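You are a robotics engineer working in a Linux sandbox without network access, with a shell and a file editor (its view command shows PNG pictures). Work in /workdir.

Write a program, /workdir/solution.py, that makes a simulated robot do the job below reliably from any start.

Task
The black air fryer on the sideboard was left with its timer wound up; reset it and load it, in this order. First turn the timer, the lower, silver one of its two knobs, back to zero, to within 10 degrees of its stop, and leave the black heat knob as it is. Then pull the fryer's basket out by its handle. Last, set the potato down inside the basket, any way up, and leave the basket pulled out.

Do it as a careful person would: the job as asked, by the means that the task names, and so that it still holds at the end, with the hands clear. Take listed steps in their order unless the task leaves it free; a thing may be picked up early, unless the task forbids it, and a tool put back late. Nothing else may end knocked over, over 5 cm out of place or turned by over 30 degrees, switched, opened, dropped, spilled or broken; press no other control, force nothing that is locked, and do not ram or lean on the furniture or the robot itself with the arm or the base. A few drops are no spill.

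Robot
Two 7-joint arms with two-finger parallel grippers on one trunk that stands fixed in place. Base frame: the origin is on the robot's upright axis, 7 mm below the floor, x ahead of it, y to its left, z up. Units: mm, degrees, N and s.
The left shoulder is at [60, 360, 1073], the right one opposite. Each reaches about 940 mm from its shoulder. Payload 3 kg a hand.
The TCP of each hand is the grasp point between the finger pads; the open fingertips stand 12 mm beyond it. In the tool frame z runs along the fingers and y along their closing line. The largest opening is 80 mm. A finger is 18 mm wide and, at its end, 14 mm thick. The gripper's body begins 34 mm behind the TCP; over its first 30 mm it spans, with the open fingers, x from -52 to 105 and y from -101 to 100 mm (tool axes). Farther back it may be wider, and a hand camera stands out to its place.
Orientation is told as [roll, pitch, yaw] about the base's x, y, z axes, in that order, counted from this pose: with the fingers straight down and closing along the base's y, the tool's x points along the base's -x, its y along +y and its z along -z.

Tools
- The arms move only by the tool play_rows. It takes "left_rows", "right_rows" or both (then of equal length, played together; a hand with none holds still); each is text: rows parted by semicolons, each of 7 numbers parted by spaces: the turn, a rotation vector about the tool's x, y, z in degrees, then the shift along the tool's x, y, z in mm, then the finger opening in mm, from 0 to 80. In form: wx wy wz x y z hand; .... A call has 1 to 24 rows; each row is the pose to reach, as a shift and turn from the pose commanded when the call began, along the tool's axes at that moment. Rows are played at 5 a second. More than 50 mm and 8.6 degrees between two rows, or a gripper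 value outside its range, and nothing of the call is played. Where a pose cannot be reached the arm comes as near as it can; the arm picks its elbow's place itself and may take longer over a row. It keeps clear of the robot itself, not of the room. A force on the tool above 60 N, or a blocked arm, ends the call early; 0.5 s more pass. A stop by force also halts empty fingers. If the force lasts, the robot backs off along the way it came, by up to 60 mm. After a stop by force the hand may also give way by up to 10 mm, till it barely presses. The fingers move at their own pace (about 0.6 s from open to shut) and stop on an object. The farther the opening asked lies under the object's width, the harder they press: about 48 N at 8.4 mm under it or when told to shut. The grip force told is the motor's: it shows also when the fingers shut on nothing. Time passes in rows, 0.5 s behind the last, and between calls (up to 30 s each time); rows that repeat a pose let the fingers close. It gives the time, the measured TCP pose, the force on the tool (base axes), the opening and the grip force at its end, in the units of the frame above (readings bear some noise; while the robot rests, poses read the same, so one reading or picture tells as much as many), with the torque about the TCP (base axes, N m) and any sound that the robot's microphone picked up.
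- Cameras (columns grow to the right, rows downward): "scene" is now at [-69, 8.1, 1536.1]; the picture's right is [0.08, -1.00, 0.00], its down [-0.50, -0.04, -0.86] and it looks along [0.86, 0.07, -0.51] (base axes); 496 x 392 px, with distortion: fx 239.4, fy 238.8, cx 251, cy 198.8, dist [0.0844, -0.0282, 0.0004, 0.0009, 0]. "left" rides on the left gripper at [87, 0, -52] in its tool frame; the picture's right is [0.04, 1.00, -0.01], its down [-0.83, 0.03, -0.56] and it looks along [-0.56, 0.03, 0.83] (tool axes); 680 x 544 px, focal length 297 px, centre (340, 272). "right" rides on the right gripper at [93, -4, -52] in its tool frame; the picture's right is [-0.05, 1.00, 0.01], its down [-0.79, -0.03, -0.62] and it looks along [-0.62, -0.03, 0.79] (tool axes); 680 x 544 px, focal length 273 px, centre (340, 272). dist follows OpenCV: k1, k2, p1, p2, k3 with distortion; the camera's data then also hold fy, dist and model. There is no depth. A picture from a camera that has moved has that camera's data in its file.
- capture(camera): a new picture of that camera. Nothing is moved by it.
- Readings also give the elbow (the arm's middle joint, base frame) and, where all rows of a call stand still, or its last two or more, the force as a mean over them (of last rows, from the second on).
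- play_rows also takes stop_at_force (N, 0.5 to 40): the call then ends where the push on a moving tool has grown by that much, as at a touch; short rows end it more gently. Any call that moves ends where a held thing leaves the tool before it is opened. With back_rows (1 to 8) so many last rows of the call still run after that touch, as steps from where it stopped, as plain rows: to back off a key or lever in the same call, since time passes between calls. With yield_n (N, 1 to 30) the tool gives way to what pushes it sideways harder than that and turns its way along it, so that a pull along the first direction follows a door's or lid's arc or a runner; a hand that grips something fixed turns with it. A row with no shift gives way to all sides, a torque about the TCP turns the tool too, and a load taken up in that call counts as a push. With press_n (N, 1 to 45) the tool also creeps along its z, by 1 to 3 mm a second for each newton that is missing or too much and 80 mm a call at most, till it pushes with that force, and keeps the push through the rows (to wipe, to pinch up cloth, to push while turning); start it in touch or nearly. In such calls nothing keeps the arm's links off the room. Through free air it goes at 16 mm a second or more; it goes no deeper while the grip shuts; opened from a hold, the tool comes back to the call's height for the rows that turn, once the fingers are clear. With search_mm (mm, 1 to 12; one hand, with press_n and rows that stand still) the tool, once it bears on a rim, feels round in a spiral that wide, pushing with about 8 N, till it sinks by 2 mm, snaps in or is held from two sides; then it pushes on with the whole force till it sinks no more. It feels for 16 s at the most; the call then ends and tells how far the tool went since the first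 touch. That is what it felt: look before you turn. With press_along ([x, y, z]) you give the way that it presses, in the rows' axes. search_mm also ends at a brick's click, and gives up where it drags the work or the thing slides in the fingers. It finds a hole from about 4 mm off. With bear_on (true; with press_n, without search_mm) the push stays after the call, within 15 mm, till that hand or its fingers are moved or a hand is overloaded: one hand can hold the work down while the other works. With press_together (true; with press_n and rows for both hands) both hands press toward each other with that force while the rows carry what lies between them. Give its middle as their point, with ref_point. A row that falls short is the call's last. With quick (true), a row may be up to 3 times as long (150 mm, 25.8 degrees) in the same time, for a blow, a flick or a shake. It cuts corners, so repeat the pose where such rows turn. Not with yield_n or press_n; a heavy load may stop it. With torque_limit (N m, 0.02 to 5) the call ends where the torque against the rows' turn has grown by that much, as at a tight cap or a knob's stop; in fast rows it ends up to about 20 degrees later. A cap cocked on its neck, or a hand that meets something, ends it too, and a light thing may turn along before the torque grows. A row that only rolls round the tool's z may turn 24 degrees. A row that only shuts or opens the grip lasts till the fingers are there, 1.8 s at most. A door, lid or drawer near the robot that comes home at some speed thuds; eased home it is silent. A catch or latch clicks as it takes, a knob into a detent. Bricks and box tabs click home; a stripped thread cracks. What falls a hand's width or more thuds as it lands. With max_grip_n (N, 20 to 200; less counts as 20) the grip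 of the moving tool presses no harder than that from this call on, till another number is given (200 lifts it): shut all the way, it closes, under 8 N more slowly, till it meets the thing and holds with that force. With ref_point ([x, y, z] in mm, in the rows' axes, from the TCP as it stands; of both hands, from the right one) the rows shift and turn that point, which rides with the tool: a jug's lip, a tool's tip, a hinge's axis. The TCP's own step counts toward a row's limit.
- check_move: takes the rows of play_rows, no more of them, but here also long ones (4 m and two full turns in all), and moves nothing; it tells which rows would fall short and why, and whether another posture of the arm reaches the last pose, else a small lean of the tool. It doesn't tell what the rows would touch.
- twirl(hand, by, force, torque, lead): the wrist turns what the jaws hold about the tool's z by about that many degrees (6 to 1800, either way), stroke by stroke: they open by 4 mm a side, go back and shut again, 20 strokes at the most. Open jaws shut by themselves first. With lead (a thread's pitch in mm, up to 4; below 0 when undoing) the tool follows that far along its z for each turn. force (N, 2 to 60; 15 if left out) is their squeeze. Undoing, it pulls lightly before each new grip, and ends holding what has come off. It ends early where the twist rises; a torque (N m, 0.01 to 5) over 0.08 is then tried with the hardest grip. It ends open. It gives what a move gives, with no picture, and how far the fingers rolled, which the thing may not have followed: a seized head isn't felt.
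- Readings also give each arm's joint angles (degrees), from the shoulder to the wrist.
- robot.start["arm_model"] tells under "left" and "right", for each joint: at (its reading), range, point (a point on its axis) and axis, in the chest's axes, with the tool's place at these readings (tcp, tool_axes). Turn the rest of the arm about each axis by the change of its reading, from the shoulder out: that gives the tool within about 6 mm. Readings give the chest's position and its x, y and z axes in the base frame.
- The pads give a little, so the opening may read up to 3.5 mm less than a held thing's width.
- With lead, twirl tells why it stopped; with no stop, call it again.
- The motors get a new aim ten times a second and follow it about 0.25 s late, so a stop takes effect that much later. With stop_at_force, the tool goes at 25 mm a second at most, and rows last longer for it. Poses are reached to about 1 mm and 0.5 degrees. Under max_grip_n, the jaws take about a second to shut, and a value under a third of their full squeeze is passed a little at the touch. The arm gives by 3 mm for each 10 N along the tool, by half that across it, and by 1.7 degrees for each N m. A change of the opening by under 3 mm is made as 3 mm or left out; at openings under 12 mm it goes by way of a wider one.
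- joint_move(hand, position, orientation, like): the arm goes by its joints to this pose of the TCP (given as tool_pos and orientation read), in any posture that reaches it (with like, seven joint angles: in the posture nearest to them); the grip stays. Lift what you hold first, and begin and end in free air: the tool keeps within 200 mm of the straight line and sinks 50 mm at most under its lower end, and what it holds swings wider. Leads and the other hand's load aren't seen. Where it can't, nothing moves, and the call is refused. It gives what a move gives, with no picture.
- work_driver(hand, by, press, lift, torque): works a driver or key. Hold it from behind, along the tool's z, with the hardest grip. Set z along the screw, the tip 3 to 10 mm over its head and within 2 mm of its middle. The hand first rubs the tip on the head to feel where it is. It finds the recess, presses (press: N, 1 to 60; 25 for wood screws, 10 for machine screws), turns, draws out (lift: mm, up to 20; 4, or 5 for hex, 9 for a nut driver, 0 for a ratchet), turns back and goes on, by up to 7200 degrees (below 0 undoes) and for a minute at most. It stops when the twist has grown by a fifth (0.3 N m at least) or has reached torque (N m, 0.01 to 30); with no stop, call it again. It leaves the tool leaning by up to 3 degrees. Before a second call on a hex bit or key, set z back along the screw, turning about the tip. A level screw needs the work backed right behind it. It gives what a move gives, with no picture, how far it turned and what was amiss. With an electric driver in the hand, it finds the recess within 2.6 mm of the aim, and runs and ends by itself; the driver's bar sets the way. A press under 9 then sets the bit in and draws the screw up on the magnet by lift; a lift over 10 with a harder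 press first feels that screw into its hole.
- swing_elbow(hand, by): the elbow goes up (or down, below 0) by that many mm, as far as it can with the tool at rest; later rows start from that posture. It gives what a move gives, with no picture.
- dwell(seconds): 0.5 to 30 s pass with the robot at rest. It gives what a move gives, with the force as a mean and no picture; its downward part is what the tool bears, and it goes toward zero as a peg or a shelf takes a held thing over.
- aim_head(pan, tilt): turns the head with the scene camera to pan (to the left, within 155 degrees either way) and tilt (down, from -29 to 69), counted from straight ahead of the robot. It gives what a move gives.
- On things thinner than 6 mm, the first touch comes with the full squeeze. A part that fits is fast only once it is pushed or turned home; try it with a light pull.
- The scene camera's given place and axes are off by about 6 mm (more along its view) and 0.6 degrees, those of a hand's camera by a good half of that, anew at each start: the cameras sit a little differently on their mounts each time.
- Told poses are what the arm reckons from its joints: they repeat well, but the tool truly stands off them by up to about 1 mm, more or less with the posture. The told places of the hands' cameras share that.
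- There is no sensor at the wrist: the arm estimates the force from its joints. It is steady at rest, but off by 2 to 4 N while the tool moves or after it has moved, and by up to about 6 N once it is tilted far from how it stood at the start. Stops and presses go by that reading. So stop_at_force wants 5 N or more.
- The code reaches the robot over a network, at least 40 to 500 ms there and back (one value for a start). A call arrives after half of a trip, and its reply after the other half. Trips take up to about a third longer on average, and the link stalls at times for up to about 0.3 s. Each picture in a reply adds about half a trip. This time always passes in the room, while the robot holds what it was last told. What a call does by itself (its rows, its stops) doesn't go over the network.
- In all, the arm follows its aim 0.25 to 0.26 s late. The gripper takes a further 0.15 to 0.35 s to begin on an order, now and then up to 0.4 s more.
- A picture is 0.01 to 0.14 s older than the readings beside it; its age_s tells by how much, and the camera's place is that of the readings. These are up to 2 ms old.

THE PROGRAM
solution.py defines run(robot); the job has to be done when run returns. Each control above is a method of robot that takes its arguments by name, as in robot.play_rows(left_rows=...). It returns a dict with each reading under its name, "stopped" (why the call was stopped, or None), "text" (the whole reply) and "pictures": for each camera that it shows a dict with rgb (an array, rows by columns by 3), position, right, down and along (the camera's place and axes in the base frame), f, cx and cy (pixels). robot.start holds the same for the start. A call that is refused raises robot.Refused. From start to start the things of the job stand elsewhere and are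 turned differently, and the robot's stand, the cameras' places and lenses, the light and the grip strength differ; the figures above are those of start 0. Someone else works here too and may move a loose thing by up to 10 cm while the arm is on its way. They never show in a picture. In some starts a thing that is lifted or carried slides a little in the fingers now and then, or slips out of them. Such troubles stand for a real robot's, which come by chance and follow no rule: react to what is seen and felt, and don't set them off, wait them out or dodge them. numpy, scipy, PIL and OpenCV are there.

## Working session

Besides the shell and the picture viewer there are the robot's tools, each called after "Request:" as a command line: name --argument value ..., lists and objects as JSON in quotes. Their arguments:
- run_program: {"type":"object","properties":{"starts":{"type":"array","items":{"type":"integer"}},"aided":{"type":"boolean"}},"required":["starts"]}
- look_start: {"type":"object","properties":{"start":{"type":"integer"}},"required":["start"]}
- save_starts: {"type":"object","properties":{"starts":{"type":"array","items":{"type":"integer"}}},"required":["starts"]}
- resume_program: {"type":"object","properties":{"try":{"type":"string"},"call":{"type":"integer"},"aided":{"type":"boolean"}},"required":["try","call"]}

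Start 0 reads:
t: 0.0
left_tool_pos: [466.7, 132.6, 1293.5]
left_orientation: [0.0, 0.0, 0.0]
left_contact_force: [0.0, 0.0, 0.0]
left_wrist_torque: [0.0, 0.0, 0.0]
left_gripper_width: 80.0
left_finger_force: 0.2
left_joint angles: [18.6, -15.2, 8.7, 102.2, 2.3, 92.8, 27.2]
left_elbow: [51.9, 349.0, 1399.0]
right_tool_pos: [582.4, -217.9, 1252.4]
right_orientation: [0.0, 0.0, 0.0]
right_contact_force: [0.0, 0.0, 0.0]
right_wrist_torque: [0.0, 0.0, 0.0]
right_gripper_width: 80.0
right_finger_force: 0.0
right_joint angles: [9.3, -2.9, 5.7, 95.3, 0.3, 87.6, 15.0]
right_elbow: [124.1, -341.1, 1392.9]
chest position: [0.1, 0.1, 1073.0]
chest axes: [[1.0, -0.0004, 0.0], [0.0004, 1.0, 0.0], [0.0, 0.0, 1.0]]
head pan, tilt: [4.9, 30.4]
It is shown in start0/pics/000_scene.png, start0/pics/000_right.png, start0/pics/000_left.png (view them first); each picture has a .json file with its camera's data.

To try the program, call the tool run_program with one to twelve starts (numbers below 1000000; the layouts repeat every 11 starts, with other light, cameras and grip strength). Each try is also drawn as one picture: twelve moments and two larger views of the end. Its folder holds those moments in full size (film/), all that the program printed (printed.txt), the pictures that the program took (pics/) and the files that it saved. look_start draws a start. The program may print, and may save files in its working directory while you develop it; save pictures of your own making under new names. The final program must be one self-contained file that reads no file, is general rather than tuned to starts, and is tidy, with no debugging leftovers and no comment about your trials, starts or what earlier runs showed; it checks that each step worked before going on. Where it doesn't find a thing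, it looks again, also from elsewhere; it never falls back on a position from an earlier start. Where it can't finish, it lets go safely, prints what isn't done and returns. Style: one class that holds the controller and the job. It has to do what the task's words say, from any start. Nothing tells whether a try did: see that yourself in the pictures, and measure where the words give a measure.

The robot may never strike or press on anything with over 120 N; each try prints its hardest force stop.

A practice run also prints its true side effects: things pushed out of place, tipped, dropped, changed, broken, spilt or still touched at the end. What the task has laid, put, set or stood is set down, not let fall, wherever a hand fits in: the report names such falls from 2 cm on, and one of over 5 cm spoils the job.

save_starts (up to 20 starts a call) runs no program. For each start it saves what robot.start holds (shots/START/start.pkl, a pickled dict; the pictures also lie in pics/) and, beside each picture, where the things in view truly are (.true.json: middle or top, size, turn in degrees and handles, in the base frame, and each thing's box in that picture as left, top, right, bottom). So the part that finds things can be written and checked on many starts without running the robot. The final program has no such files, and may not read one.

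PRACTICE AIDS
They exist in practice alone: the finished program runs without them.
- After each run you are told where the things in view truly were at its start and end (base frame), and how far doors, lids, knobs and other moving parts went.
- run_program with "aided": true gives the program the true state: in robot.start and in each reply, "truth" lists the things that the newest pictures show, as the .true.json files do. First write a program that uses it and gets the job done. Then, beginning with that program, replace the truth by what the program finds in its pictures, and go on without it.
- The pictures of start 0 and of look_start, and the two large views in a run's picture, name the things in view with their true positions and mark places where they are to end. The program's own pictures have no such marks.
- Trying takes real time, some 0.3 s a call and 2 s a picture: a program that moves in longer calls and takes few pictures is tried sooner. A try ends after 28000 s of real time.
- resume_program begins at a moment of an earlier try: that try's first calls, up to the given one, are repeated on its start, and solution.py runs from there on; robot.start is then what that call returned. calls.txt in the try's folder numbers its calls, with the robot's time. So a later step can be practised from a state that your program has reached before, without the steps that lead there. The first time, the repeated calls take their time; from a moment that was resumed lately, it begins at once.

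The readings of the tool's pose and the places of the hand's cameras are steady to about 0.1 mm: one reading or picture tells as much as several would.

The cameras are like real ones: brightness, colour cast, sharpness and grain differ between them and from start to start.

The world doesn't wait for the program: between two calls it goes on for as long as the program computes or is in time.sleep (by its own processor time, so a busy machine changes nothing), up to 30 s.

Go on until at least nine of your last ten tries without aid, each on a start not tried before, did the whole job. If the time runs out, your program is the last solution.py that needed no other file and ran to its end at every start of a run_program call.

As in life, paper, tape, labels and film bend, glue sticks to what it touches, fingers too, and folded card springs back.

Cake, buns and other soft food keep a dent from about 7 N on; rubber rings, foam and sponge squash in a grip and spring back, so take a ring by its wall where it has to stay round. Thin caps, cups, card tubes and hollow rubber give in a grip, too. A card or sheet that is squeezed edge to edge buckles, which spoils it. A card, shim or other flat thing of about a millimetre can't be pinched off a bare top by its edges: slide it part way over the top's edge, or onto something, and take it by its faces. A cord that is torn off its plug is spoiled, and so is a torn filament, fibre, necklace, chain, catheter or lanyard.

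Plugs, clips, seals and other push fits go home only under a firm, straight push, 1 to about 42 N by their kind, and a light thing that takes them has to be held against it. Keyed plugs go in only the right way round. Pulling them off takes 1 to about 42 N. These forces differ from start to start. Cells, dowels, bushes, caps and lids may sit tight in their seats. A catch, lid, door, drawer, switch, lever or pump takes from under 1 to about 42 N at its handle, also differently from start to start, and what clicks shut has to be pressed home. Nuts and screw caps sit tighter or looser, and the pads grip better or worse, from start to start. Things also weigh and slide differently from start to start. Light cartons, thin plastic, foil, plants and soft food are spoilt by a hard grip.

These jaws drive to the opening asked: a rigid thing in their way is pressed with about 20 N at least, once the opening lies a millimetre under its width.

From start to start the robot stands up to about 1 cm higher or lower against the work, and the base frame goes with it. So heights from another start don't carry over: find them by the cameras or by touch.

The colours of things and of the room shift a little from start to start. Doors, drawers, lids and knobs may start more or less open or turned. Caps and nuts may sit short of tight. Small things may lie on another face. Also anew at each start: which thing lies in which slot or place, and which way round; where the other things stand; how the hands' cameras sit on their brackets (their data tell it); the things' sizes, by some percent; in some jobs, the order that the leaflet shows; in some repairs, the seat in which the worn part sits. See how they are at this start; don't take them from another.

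```bash
cd /workdir; ls -laR . | head -50; cat start0/pics/*.json
```

```text
.:
total 16
drwxr-xr-x  4 agent agent 4096 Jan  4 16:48 .
drwxr-xr-x 22 root  root  4096 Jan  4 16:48 ..
drwxr-xr-x  2 agent agent 4096 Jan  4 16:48 pics
drwxr-xr-x  3 agent agent 4096 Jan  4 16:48 start0

./pics:
total 8
drwxr-xr-x 2 agent agent 4096 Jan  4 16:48 .
drwxr-xr-x 4 agent agent 4096 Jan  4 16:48 ..

./start0:
total 12
drwxr-xr-x 3 agent agent 4096 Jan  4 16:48 .
drwxr-xr-x 4 agent agent 4096 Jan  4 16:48 ..
drwxr-xr-x 2 agent agent 4096 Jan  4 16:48 pics

./start0/pics:
total 1256
drwxr-xr-x 2 agent agent   4096 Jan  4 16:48 .
drwxr-xr-x 3 agent agent   4096 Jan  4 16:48 ..
-rw-r--r-- 1 agent agent    194 Jan  1  1970 000_left.json
-rw-r--r-- 1 agent agent 474445 Jan  1  1970 000_left.png
-rw-r--r-- 1 agent agent    199 Jan  1  1970 000_right.json
-rw-r--r-- 1 agent agent 486298 Jan  1  1970 000_right.png
-rw-r--r-- 1 agent agent    272 Jan  1  1970 000_scene.json
-rw-r--r-- 1 agent agent 301342 Jan  1  1970 000_scene.png
{"position": [378.4, 133.6, 1344.7], "right": [-0.0414, 0.9991, 0.006], "down": [0.8283, 0.0309, 0.5595], "along": [0.5588, 0.0282, -0.8289], "f": 296.8, "cx": 340.0, "cy": 272.0, "age_s": 0.11}{"position": [489.9, -221.6, 1304.8], "right": [0.0467, 0.9989, -0.0054], "down": [0.7846, -0.0333, 0.6191], "along": [0.6182, -0.0332, -0.7853], "f": 273.1, "cx": 340.0, "cy": 272.0, "age_s": 0.091}{"position": [-69.0, 8.1, 1536.1], "right": [0.0847, -0.9964, 0.0], "down": [-0.5044, -0.0429, -0.8624], "along": [0.8593, 0.0731, -0.5063], "f": 239.4, "cx": 251.0, "cy": 198.8, "fy": 238.8, "dist": [0.0844, -0.0282, 0.0004, 0.0009, 0], "model": "radial", "age_s": 0.098}
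```

View /workdir/start0/pics/000_scene.png

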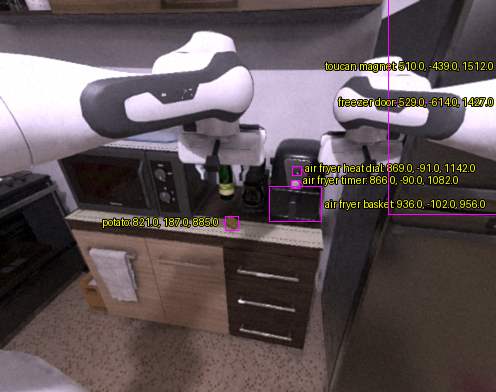

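View /workdir/start0/pics/000_right.png

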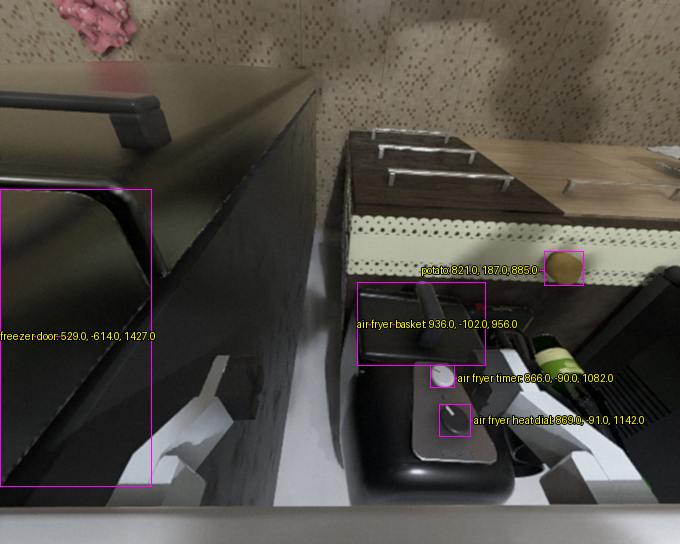

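View /workdir/start0/pics/000_left.png

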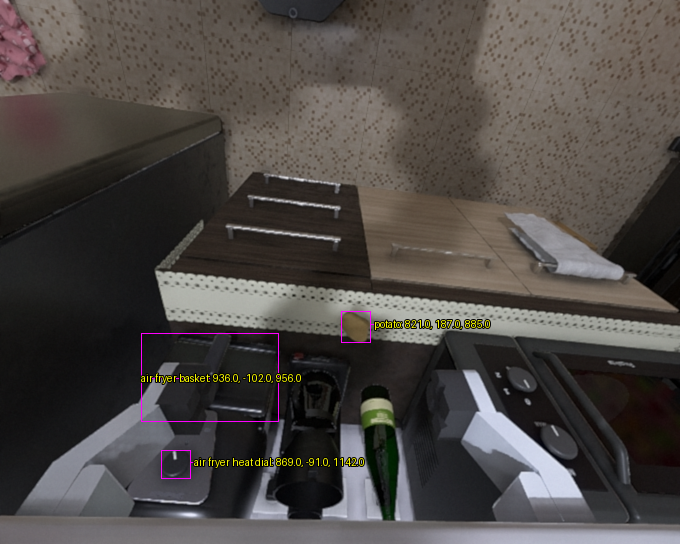

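Request:
save_starts --starts '[0,1,2,3,4,5,6,7,8,9,10,11,12,13,14,15,16,17,18,19]'

```text
shots/0: start.pkl, pics/000_scene.true.json, pics/000_right.true.json, pics/000_left.true.json
shots/1: start.pkl, pics/000_scene.true.json, pics/000_right.true.json, pics/000_left.true.json
shots/2: start.pkl, pics/000_scene.true.json, pics/000_right.true.json, pics/000_left.true.json
shots/3: start.pkl, pics/000_scene.true.json, pics/000_right.true.json, pics/000_left.true.json
shots/4: start.pkl, pics/000_scene.true.json, pics/000_right.true.json, pics/000_left.true.json
shots/5: start.pkl, pics/000_scene.true.json, pics/000_right.true.json, pics/000_left.true.json
shots/6: start.pkl, pics/000_scene.true.json, pics/000_right.true.json, pics/000_left.true.json
shots/7: start.pkl, pics/000_scene.true.json, pics/000_right.true.json, pics/000_left.true.json
shots/8: start.pkl, pics/000_scene.true.json, pics/000_right.true.json, pics/000_left.true.json
shots/9: start.pkl, pics/000_scene.true.json, pics/000_right.true.json, pics/000_left.true.json
shots/10: start.pkl, pics/000_scene.true.json, pics/000_right.true.json, pics/000_left.true.json
shots/11: start.pkl, pics/000_scene.true.json, pics/000_right.true.json, pics/000_left.true.json
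shots/12: start.pkl, pics/000_scene.true.json, pics/000_right.true.json, pics/000_left.true.json
shots/13: start.pkl, pics/000_scene.true.json, pics/000_right.true.json, pics/000_left.true.json
shots/14: start.pkl, pics/000_scene.true.json, pics/000_right.true.json, pics/000_left.true.json
shots/15: start.pkl, pics/000_scene.true.json, pics/000_right.true.json, pics/000_left.true.json
shots/16: start.pkl, pics/000_scene.true.json, pics/000_right.true.json, pics/000_left.true.json
shots/17: start.pkl, pics/000_scene.true.json, pics/000_right.true.json, pics/000_left.true.json
shots/18: start.pkl, pics/000_scene.true.json, pics/000_right.true.json, pics/000_left.true.json
shots/19: start.pkl, pics/000_scene.true.json, pics/000_right.true.json, pics/000_left.true.json
```

```bash
cd /workdir; ls shots/0 shots/0/pics; cat shots/0/pics/*.true.json; python3 -c "
import pickle
d=pickle.load(open('shots/0/start.pkl','rb'))
for k,v in d.items():
    if k=='pictures':
        for c,p in v.items(): print(c,{a:(b if a!='rgb' else b.shape) for a,b in p.items()})
    else: print(k,':',v)
"; nproc; free -g; python3 -c "import cv2,scipy,numpy;print(cv2.__version__,scipy.__version__,numpy.__version__)"; pip list 2>/dev/null
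```

```text
shots/0:
pics
start.pkl

shots/0/pics:
000_left.json
000_left.png
000_left.true.json
000_right.json
000_right.png
000_right.true.json
000_scene.json
000_scene.png
000_scene.true.json
{"time_s": 0.0, "things": [{"name": "air fryer timer", "centre": [866.0, -90.0, 1082.0], "handles": [[863.0, -89.0, 1082.0]], "moves": "turns", "axis": [0.99, -0.16, 0.0], "pivot": [878.0, -92.0, 1082.0], "now": 118.9, "shut_open": [0.0, 270.0]}, {"name": "air fryer basket", "centre": [936.0, -102.0, 956.0], "handles": [[831.0, -84.0, 962.0]], "moves": "slides", "axis": [-0.99, 0.16, 0.0], "now": 0.0, "shut_open": [0.0, 200.0], "box": [141, 333, 278, 421]}, {"name": "potato", "centre": [821.0, 187.0, 885.0], "size": [55.0, 75.0, 42.0], "yaw": -40.0, "tilt": 12, "foot_top_z": [855.0, 914.0], "box": [341, 311, 370, 342]}, {"name": "air fryer heat dial", "centre": [869.0, -91.0, 1142.0], "handles": [[866.0, -90.0, 1142.0]], "moves": "turns", "axis": [0.99, -0.16, 0.0], "pivot": [882.0, -93.0, 1142.0], "now": 150.0, "shut_open": [0.0, 180.0], "box": [161, 450, 190, 478]}, {"name": "toucan magnet", "centre": [510.0, -439.0, 1512.0], "size": [35.0, 42.0, 8.0], "yaw": -95.0, "tilt": 90, "foot_top_z": [1491.0, 1533.0]}, {"name": "freezer door", "centre": [529.0, -614.0, 1427.0], "handles": [[491.0, -472.0, 1254.0]], "moves": "turns", "axis": [0.0, 0.0, 1.0], "pivot": [482.0, -905.0, 7.0], "now": 0.0, "shut_open": [0.0, 100.0]}]}{"time_s": 0.0, "things": [{"name": "air fryer timer", "centre": [866.0, -90.0, 1082.0], "handles": [[863.0, -89.0, 1082.0]], "moves": "turns", "axis": [0.99, -0.16, 0.0], "pivot": [878.0, -92.0, 1082.0], "now": 118.9, "shut_open": [0.0, 270.0], "box": [430, 365, 454, 387]}, {"name": "air fryer basket", "centre": [936.0, -102.0, 956.0], "handles": [[831.0, -84.0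, 962.0]], "moves": "slides", "axis": [-0.99, 0.16, 0.0], "now": 0.0, "shut_open": [0.0, 200.0], "box": [357, 282, 485, 365]}, {"name": "potato", "centre": [821.0, 187.0, 885.0], "size": [55.0, 75.0, 42.0], "yaw": -40.0, "tilt": 12, "foot_top_z": [855.0, 914.0], "box": [544, 251, 583, 285]}, {"name": "air fryer heat dial", "centre": [869.0, -91.0, 1142.0], "handles": [[866.0, -90.0, 1142.0]], "moves": "turns", "axis": [0.99, -0.16, 0.0], "pivot": [882.0, -93.0, 1142.0], "now": 150.0, "shut_open": [0.0, 180.0], "box": [439, 404, 470, 436]}, {"name": "toucan magnet", "centre": [510.0, -439.0, 1512.0], "size": [35.0, 42.0, 8.0], "yaw": -95.0, "tilt": 90, "foot_top_z": [1491.0, 1533.0]}, {"name": "freezer door", "centre": [529.0, -614.0, 1427.0], "handles": [[491.0, -472.0, 1254.0]], "moves": "turns", "axis": [0.0, 0.0, 1.0], "pivot": [482.0, -905.0, 7.0], "now": 0.0, "shut_open": [0.0, 100.0], "box": [0, 189, 151, 486]}]}{"time_s": 0.0, "things": [{"name": "air fryer timer", "centre": [866.0, -90.0, 1082.0], "handles": [[863.0, -89.0, 1082.0]], "moves": "turns", "axis": [0.99, -0.16, 0.0], "pivot": [878.0, -92.0, 1082.0], "now": 118.9, "shut_open": [0.0, 270.0], "box": [291, 180, 299, 188]}, {"name": "air fryer basket", "centre": [936.0, -102.0, 956.0], "handles": [[831.0, -84.0, 962.0]], "moves": "slides", "axis": [-0.99, 0.16, 0.0], "now": 0.0, "shut_open": [0.0, 200.0], "box": [269, 186, 321, 221]}, {"name": "potato", "centre": [821.0, 187.0, 885.0], "size": [55.0, 75.0, 42.0], "yaw": -40.0, "tilt": 12, "foot_top_z": [855.0, 914.0], "box": [225, 216, 238, 230]}, {"name": "air fryer heat dial", "centre": [869.0, -91.0, 1142.0], "handles": [[866.0, -90.0, 1142.0]], "moves": "turns", "axis": [0.99, -0.16, 0.0], "pivot": [882.0, -93.0, 1142.0], "now": 150.0, "shut_open": [0.0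, 180.0], "box": [292, 166, 301, 175]}, {"name": "toucan magnet", "centre": [510.0, -439.0, 1512.0], "size": [35.0, 42.0, 8.0], "yaw": -95.0, "tilt": 90, "foot_top_z": [1491.0, 1533.0], "box": [507, 61, 513, 76]}, {"name": "freezer door", "centre": [529.0, -614.0, 1427.0], "handles": [[491.0, -472.0, 1254.0]], "moves": "turns", "axis": [0.0, 0.0, 1.0], "pivot": [482.0, -905.0, 7.0], "now": 0.0, "shut_open": [0.0, 100.0], "box": [388, -5, 513, 214]}]}stopped : None
text : t: 0.0
left_tool_pos: [466.7, 132.6, 1293.5]
left_orientation: [0.0, 0.0, 0.0]
left_contact_force: [0.0, 0.0, 0.0]
left_wrist_torque: [0.0, 0.0, 0.0]
left_gripper_width: 80.0
left_finger_force: 0.2
left_joint angles: [18.6, -15.2, 8.7, 102.2, 2.3, 92.8, 27.2]
left_elbow: [51.9, 349.0, 1399.0]
right_tool_pos: [582.4, -217.9, 1252.4]
right_orientation: [0.0, 0.0, 0.0]
right_contact_force: [0.0, 0.0, 0.0]
right_wrist_torque: [0.0, 0.0, 0.0]
right_gripper_width: 80.0
right_finger_force: 0.0
right_joint angles: [9.3, -2.9, 5.7, 95.3, 0.3, 87.6, 15.0]
right_elbow: [124.1, -341.1, 1392.9]
chest position: [0.1, 0.1, 1073.0]
chest axes: [[1.0, -0.0004, 0.0], [0.0004, 1.0, 0.0], [0.0, 0.0, 1.0]]
head pan, tilt: [4.9, 30.4]
t : 0.0
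left_tool_pos : [466.7, 132.6, 1293.5]
left_orientation : [0.0, 0.0, 0.0]
left_contact_force : [0.0, 0.0, 0.0]
left_wrist_torque : [0.0, 0.0, 0.0]
left_gripper_width : 80.0
left_finger_force : 0.2
left_joint angles : [18.6, -15.2, 8.7, 102.2, 2.3, 92.8, 27.2]
left_elbow : [51.9, 349.0, 1399.0]
right_tool_pos : [582.4, -217.9, 1252.4]
right_orientation : [0.0, 0.0, 0.0]
right_contact_force : [0.0, 0.0, 0.0]
right_wrist_torque : [0.0, 0.0, 0.0]
right_gripper_width : 80.0
right_finger_force : 0.0
right_joint angles : [9.3, -2.9, 5.7, 95.3, 0.3, 87.6, 15.0]
right_elbow : [124.1, -341.1, 1392.9]
chest position : [0.1, 0.1, 1073.0]
chest axes : [[1.0, -0.0004, 0.0], [0.0004, 1.0, 0.0], [0.0, 0.0, 1.0]]
head pan, tilt : [4.9, 30.4]
scene {'position': array([ -69. ,    8.1, 1536.1]), 'right': array([ 0.0847, -0.9964,  0.    ]), 'down': array([-0.5044, -0.0429, -0.8624]), 'along': array([ 0.8593,  0.0731, -0.5063]), 'f': 239.4, 'cx': 251.0, 'cy': 198.8, 'fy': 238.8, 'dist': array([ 0.0844, -0.0282,  0.0004,  0.0009,  0.    ]), 'model': 'radial', 'age_s': 0.098, 'rgb': (392, 496, 3)}
right {'position': array([ 489.9, -221.6, 1304.8]), 'right': array([ 0.0467,  0.9989, -0.0054]), 'down': array([ 0.7846, -0.0333,  0.6191]), 'along': array([ 0.6182, -0.0332, -0.7853]), 'f': 273.1, 'cx': 340.0, 'cy': 272.0, 'age_s': 0.091, 'rgb': (544, 680, 3)}
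left {'position': array([ 378.4,  133.6, 1344.7]), 'right': array([-0.0414,  0.9991,  0.006 ]), 'down': array([0.8283, 0.0309, 0.5595]), 'along': array([ 0.5588,  0.0282, -0.8289]), 'f': 296.8, 'cx': 340.0, 'cy': 272.0, 'age_s': 0.11, 'rgb': (544, 680, 3)}
arm_model : {'left': {'at': [18.63, -15.16, 8.75, 102.17, 2.3, 92.8, 27.18], 'range': [[-164.0, 164.0], [-99.0, 99.0], [-164.0, 164.0], [6.0, 174.0], [-164.0, 164.0], [-33.0, 179.0], [-209.0, 119.0]], 'point': [[60.0, 360.0, 0.0], [60.0, 360.0, 0.0], [-18.3, 386.4, 305.0], [52.3, 349.4, 326.3], [388.4, 173.1, 427.5], [388.4, 173.1, 427.5], [466.6, 132.8, 320.5]], 'axis': [[0.0, 0.0, -1.0], [0.3194, 0.9476, 0.0], [0.2478, -0.0835, -0.9652], [0.4548, 0.8897, 0.0398], [-0.8885, 0.4563, -0.049], [0.4569, 0.8895, -0.0003], [0.0, 0.0004, 1.0]], 'slides': [False, False, False, False, False, False, False], 'tcp': [466.6, 132.8, 220.5], 'tool_axes': [[-1.0, 0.0002, 0.0], [0.0002, 1.0, -0.0004], [0.0, -0.0004, -1.0]]}, 'right': {'at': [9.28, -2.92, 5.74, 95.28, 0.28, 87.61, 15.03], 'range': [[-164.0, 164.0], [-99.0, 99.0], [-164.0, 164.0], [6.0, 174.0], [-164.0, 164.0], [-33.0, 179.0], [-209.0, 119.0]], 'point': [[60.0, -360.0, 0.0], [60.0, -360.0, 0.0], [44.1, -362.6, 315.6], [123.7, -341.2, 319.8], [497.5, -240.6, 386.3], [497.5, -240.6, 386.3], [582.5, -217.9, 279.4]], 'axis': [[0.0, 0.0, 1.0], [-0.1613, 0.9869, 0.0], [-0.0503, -0.0082, 0.9987], [-0.259, 0.9659, -0.0051], [0.9651, 0.2586, -0.0414], [-0.2588, 0.9659, -0.0002], [0.0004, -0.0001, -1.0]], 'slides': [False, False, False, False, False, False, False], 'tcp': [582.6, -217.9, 179.4], 'tool_axes': [[-1.0, 0.0005, -0.0004], [0.0005, 1.0, -0.0001], [0.0004, -0.0001, -1.0]]}}
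2
               total        used        free      shared  buff/cache   available
Mem:               3           0           3           0           0           3
Swap:              0           0           0
4.12.0 1.16.1 2.3.5
```

```bash
cd /workdir; cat > tr.py <<'E'
import json,pickle,glob,numpy as np
def truth(s):
    T={}
    for f in glob.glob(f'shots/{s}/pics/*.true.json'):
        for t in json.load(open(f))['things']: T[t['name']]=t
    return T
def start(s): return pickle.load(open(f'shots/{s}/start.pkl','rb'))
if __name__=='__main__':
  for s in range(20):
    T=truth(s); d=start(s)
    t=T['air fryer timer'];b=T['air fryer basket'];h=T['air fryer heat dial'];p=T.get('potato')
    print(s,'T',t['centre'],t['pivot'],t['axis'],t['now'],'H',h['centre'],h['now'],'B',b['centre'],b['handles'],b['now'],b['shut_open'])
    print('    P',p and (p['centre'],p['size'],p['yaw'],p['tilt'],p['foot_top_z']),[k for k in T if not k.startswith('air') and k!='potato'])
    print('    ',d['left_tool_pos'],d['left_orientation'],d['right_tool_pos'],d['right_orientation'],d['chest position'],d['head pan, tilt'], T.get('freezer door',{}).get('pivot'))
E
python3 tr.py
python3 -c "
from PIL import Image
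ims=[Image.open(f'/workdir/shots/{s}/pics/000_scene.png') for s in range(12)]
W=Image.new('RGB',(496*4,392*3))
for i,m in enumerate(ims): W.paste(m,(i%4*496,i//4*392))
W.save('/workdir/m.png')
ims=[Image.open(f'/workdir/shots/{s}/pics/000_right.png').rotate(180) for s in range(12)]
W=Image.new('RGB',(680*4,544*3))
for i,m in enumerate(ims): W.paste(m,(i%4*680,i//4*544))
W.resize((2040,1224)).save('/workdir/m2.png')
"
```

```text
0 T [866.0, -90.0, 1082.0] [878.0, -92.0, 1082.0] [0.99, -0.16, 0.0] 118.9 H [869.0, -91.0, 1142.0] 150.0 B [936.0, -102.0, 956.0] [[831.0, -84.0, 962.0]] 0.0 [0.0, 200.0]
    P ([821.0, 187.0, 885.0], [55.0, 75.0, 42.0], -40.0, 12, [855.0, 914.0]) ['toucan magnet', 'freezer door']
     [466.7, 132.6, 1293.5] [0.0, 0.0, 0.0] [582.4, -217.9, 1252.4] [0.0, 0.0, 0.0] [0.1, 0.1, 1073.0] [4.9, 30.4] [482.0, -905.0, 7.0]
1 T [627.0, 427.0, 1068.0] [638.0, 435.0, 1068.0] [0.8, 0.6, 0.0] 119.0 H [630.0, 429.0, 1128.0] 150.0 B [685.0, 470.0, 942.0] [[599.0, 406.0, 948.0]] 0.0 [0.0, 200.0]
    P ([296.0, 676.0, 871.0], [53.0, 72.0, 43.0], 129.0, 21, [836.0, 906.0]) ['memo magnet', 'blue plate magnet', 'flower magnet', 'filter basket', 'freezer door', 'soda bottle cap', 'leaf magnet', 'beach magnet', 'microwave power dial', 'coffee carafe']
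     [357.5, 435.0, 1251.4] [0.0, 0.0, 0.0] [484.2, 12.4, 1252.5] [0.0, 0.1, 0.0] [0.2, 0.0, 1072.9] [32.0, 36.6] [954.0, -413.0, -7.0]
2 T [789.0, -129.0, 1068.0] [802.0, -131.0, 1068.0] [0.99, -0.14, 0.0] 118.9 H [793.0, -129.0, 1128.0] 150.0 B [860.0, -139.0, 943.0] [[755.0, -124.0, 948.0]] 0.0 [0.0, 200.0]
    P ([723.0, -28.0, 872.0], [56.0, 77.0, 45.0], -174.0, 12, [840.0, 904.0]) ['toucan magnet', 'sunflower magnet', 'flower magnet', 'blue plate magnet', 'leaf magnet', 'freezer door', 'microwave power dial', 'beach magnet']
     [533.1, 135.6, 1321.1] [0.0, 0.0, 0.0] [396.8, -279.9, 1269.1] [0.0, 0.0, 0.1] [-0.1, -0.1, 1072.9] [-10.5, 27.4] [427.0, -954.0, -7.0]
3 T [795.0, -127.0, 1079.0] [808.0, -129.0, 1079.0] [0.99, -0.13, 0.0] 118.9 H [799.0, -127.0, 1139.0] 150.0 B [866.0, -136.0, 953.0] [[761.0, -122.0, 959.0]] 0.0 [0.0, 200.0]
    P ([719.0, -83.0, 882.0], [60.0, 82.0, 43.0], -141.0, 11, [852.0, 913.0]) ['memo magnet', 'freezer door']
     [474.8, 101.3, 1302.4] [0.0, 0.0, 0.0] [422.1, -238.8, 1317.4] [0.0, 0.0, 0.1] [-0.0, -0.1, 1073.1] [-15.8, 41.0] [442.0, -956.0, 4.0]
4 T [810.0, -124.0, 1072.0] [823.0, -125.0, 1072.0] [1.0, -0.03, 0.0] 119.0 H [814.0, -124.0, 1132.0] 150.0 B [882.0, -127.0, 947.0] [[775.0, -123.0, 952.0]] 0.0 [0.0, 200.0]
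    P ([706.0, 72.0, 877.0], [61.0, 83.0, 46.0], -170.0, 12, [844.0, 910.0]) ['toucan magnet', 'microwave power dial', 'flower magnet', 'blue plate magnet']
     [456.0, 166.3, 1294.9] [-0.1, 0.3, -0.4] [435.2, -215.1, 1281.4] [0.0, 0.0, 0.0] [0.1, -0.1, 1073.0] [-13.5, 30.7] None
5 T [814.0, -2.0, 1072.0] [826.0, -1.0, 1072.0] [1.0, 0.05, 0.0] 118.9 H [817.0, -1.0, 1132.0] 150.0 B [885.0, 2.0, 946.0] [[779.0, -3.0, 952.0]] 0.0 [0.0, 200.0]
    P ([725.0, 132.0, 877.0], [56.0, 76.0, 49.0], 108.0, 22, [838.0, 916.0]) ['microwave power dial', 'soda bottle cap', 'microwave timer', 'filter basket', 'memo magnet', 'lace runner']
     [549.2, 241.7, 1244.5] [0.0, 0.0, 0.0] [455.1, -166.0, 1312.8] [0.0, 0.1, 0.1] [-0.0, -0.0, 1073.1] [-1.0, 36.1] None
6 T [833.0, -68.0, 1083.0] [846.0, -68.0, 1083.0] [1.0, 0.01, 0.0] 118.9 H [837.0, -68.0, 1143.0] 150.0 B [905.0, -67.0, 958.0] [[798.0, -69.0, 963.0]] 0.0 [0.0, 200.0]
    P ([736.0, 98.0, 889.0], [57.0, 77.0, 49.0], 34.0, 22, [850.0, 927.0]) ['toucan magnet', 'microwave power dial', 'flower magnet', 'soda bottle cap', 'freezer door', 'microwave timer', 'filter basket']
     [582.1, 200.7, 1298.8] [0.0, 0.0, -0.1] [505.1, -291.7, 1258.0] [0.0, 0.0, 0.0] [-0.0, -0.1, 1073.0] [3.2, 34.5] [599.0, -938.0, 8.0]
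7 T [823.0, -35.0, 1080.0] [835.0, -35.0, 1080.0] [1.0, 0.03, 0.0] 118.9 H [826.0, -35.0, 1140.0] 150.0 B [894.0, -33.0, 955.0] [[788.0, -36.0, 960.0]] 0.0 [0.0, 200.0]
    P ([701.0, 134.0, 885.0], [59.0, 81.0, 47.0], -176.0, 20, [847.0, 922.0]) []
     [453.4, 172.4, 1353.9] [-0.1, -0.1, 0.0] [542.8, -191.2, 1278.7] [0.0, -0.1, 0.1] [-0.2, 0.1, 1073.0] [7.0, 36.8] NoneTraceback (most recent call last):
  File "/workdir/tr.py", line 11, in <module>
    t=T['air fryer timer'];b=T['air fryer basket'];h=T['air fryer heat dial'];p=T.get('potato')
                                                     ~^^^^^^^^^^^^^^^^^^^^^^^
KeyError: 'air fryer heat dial'
```

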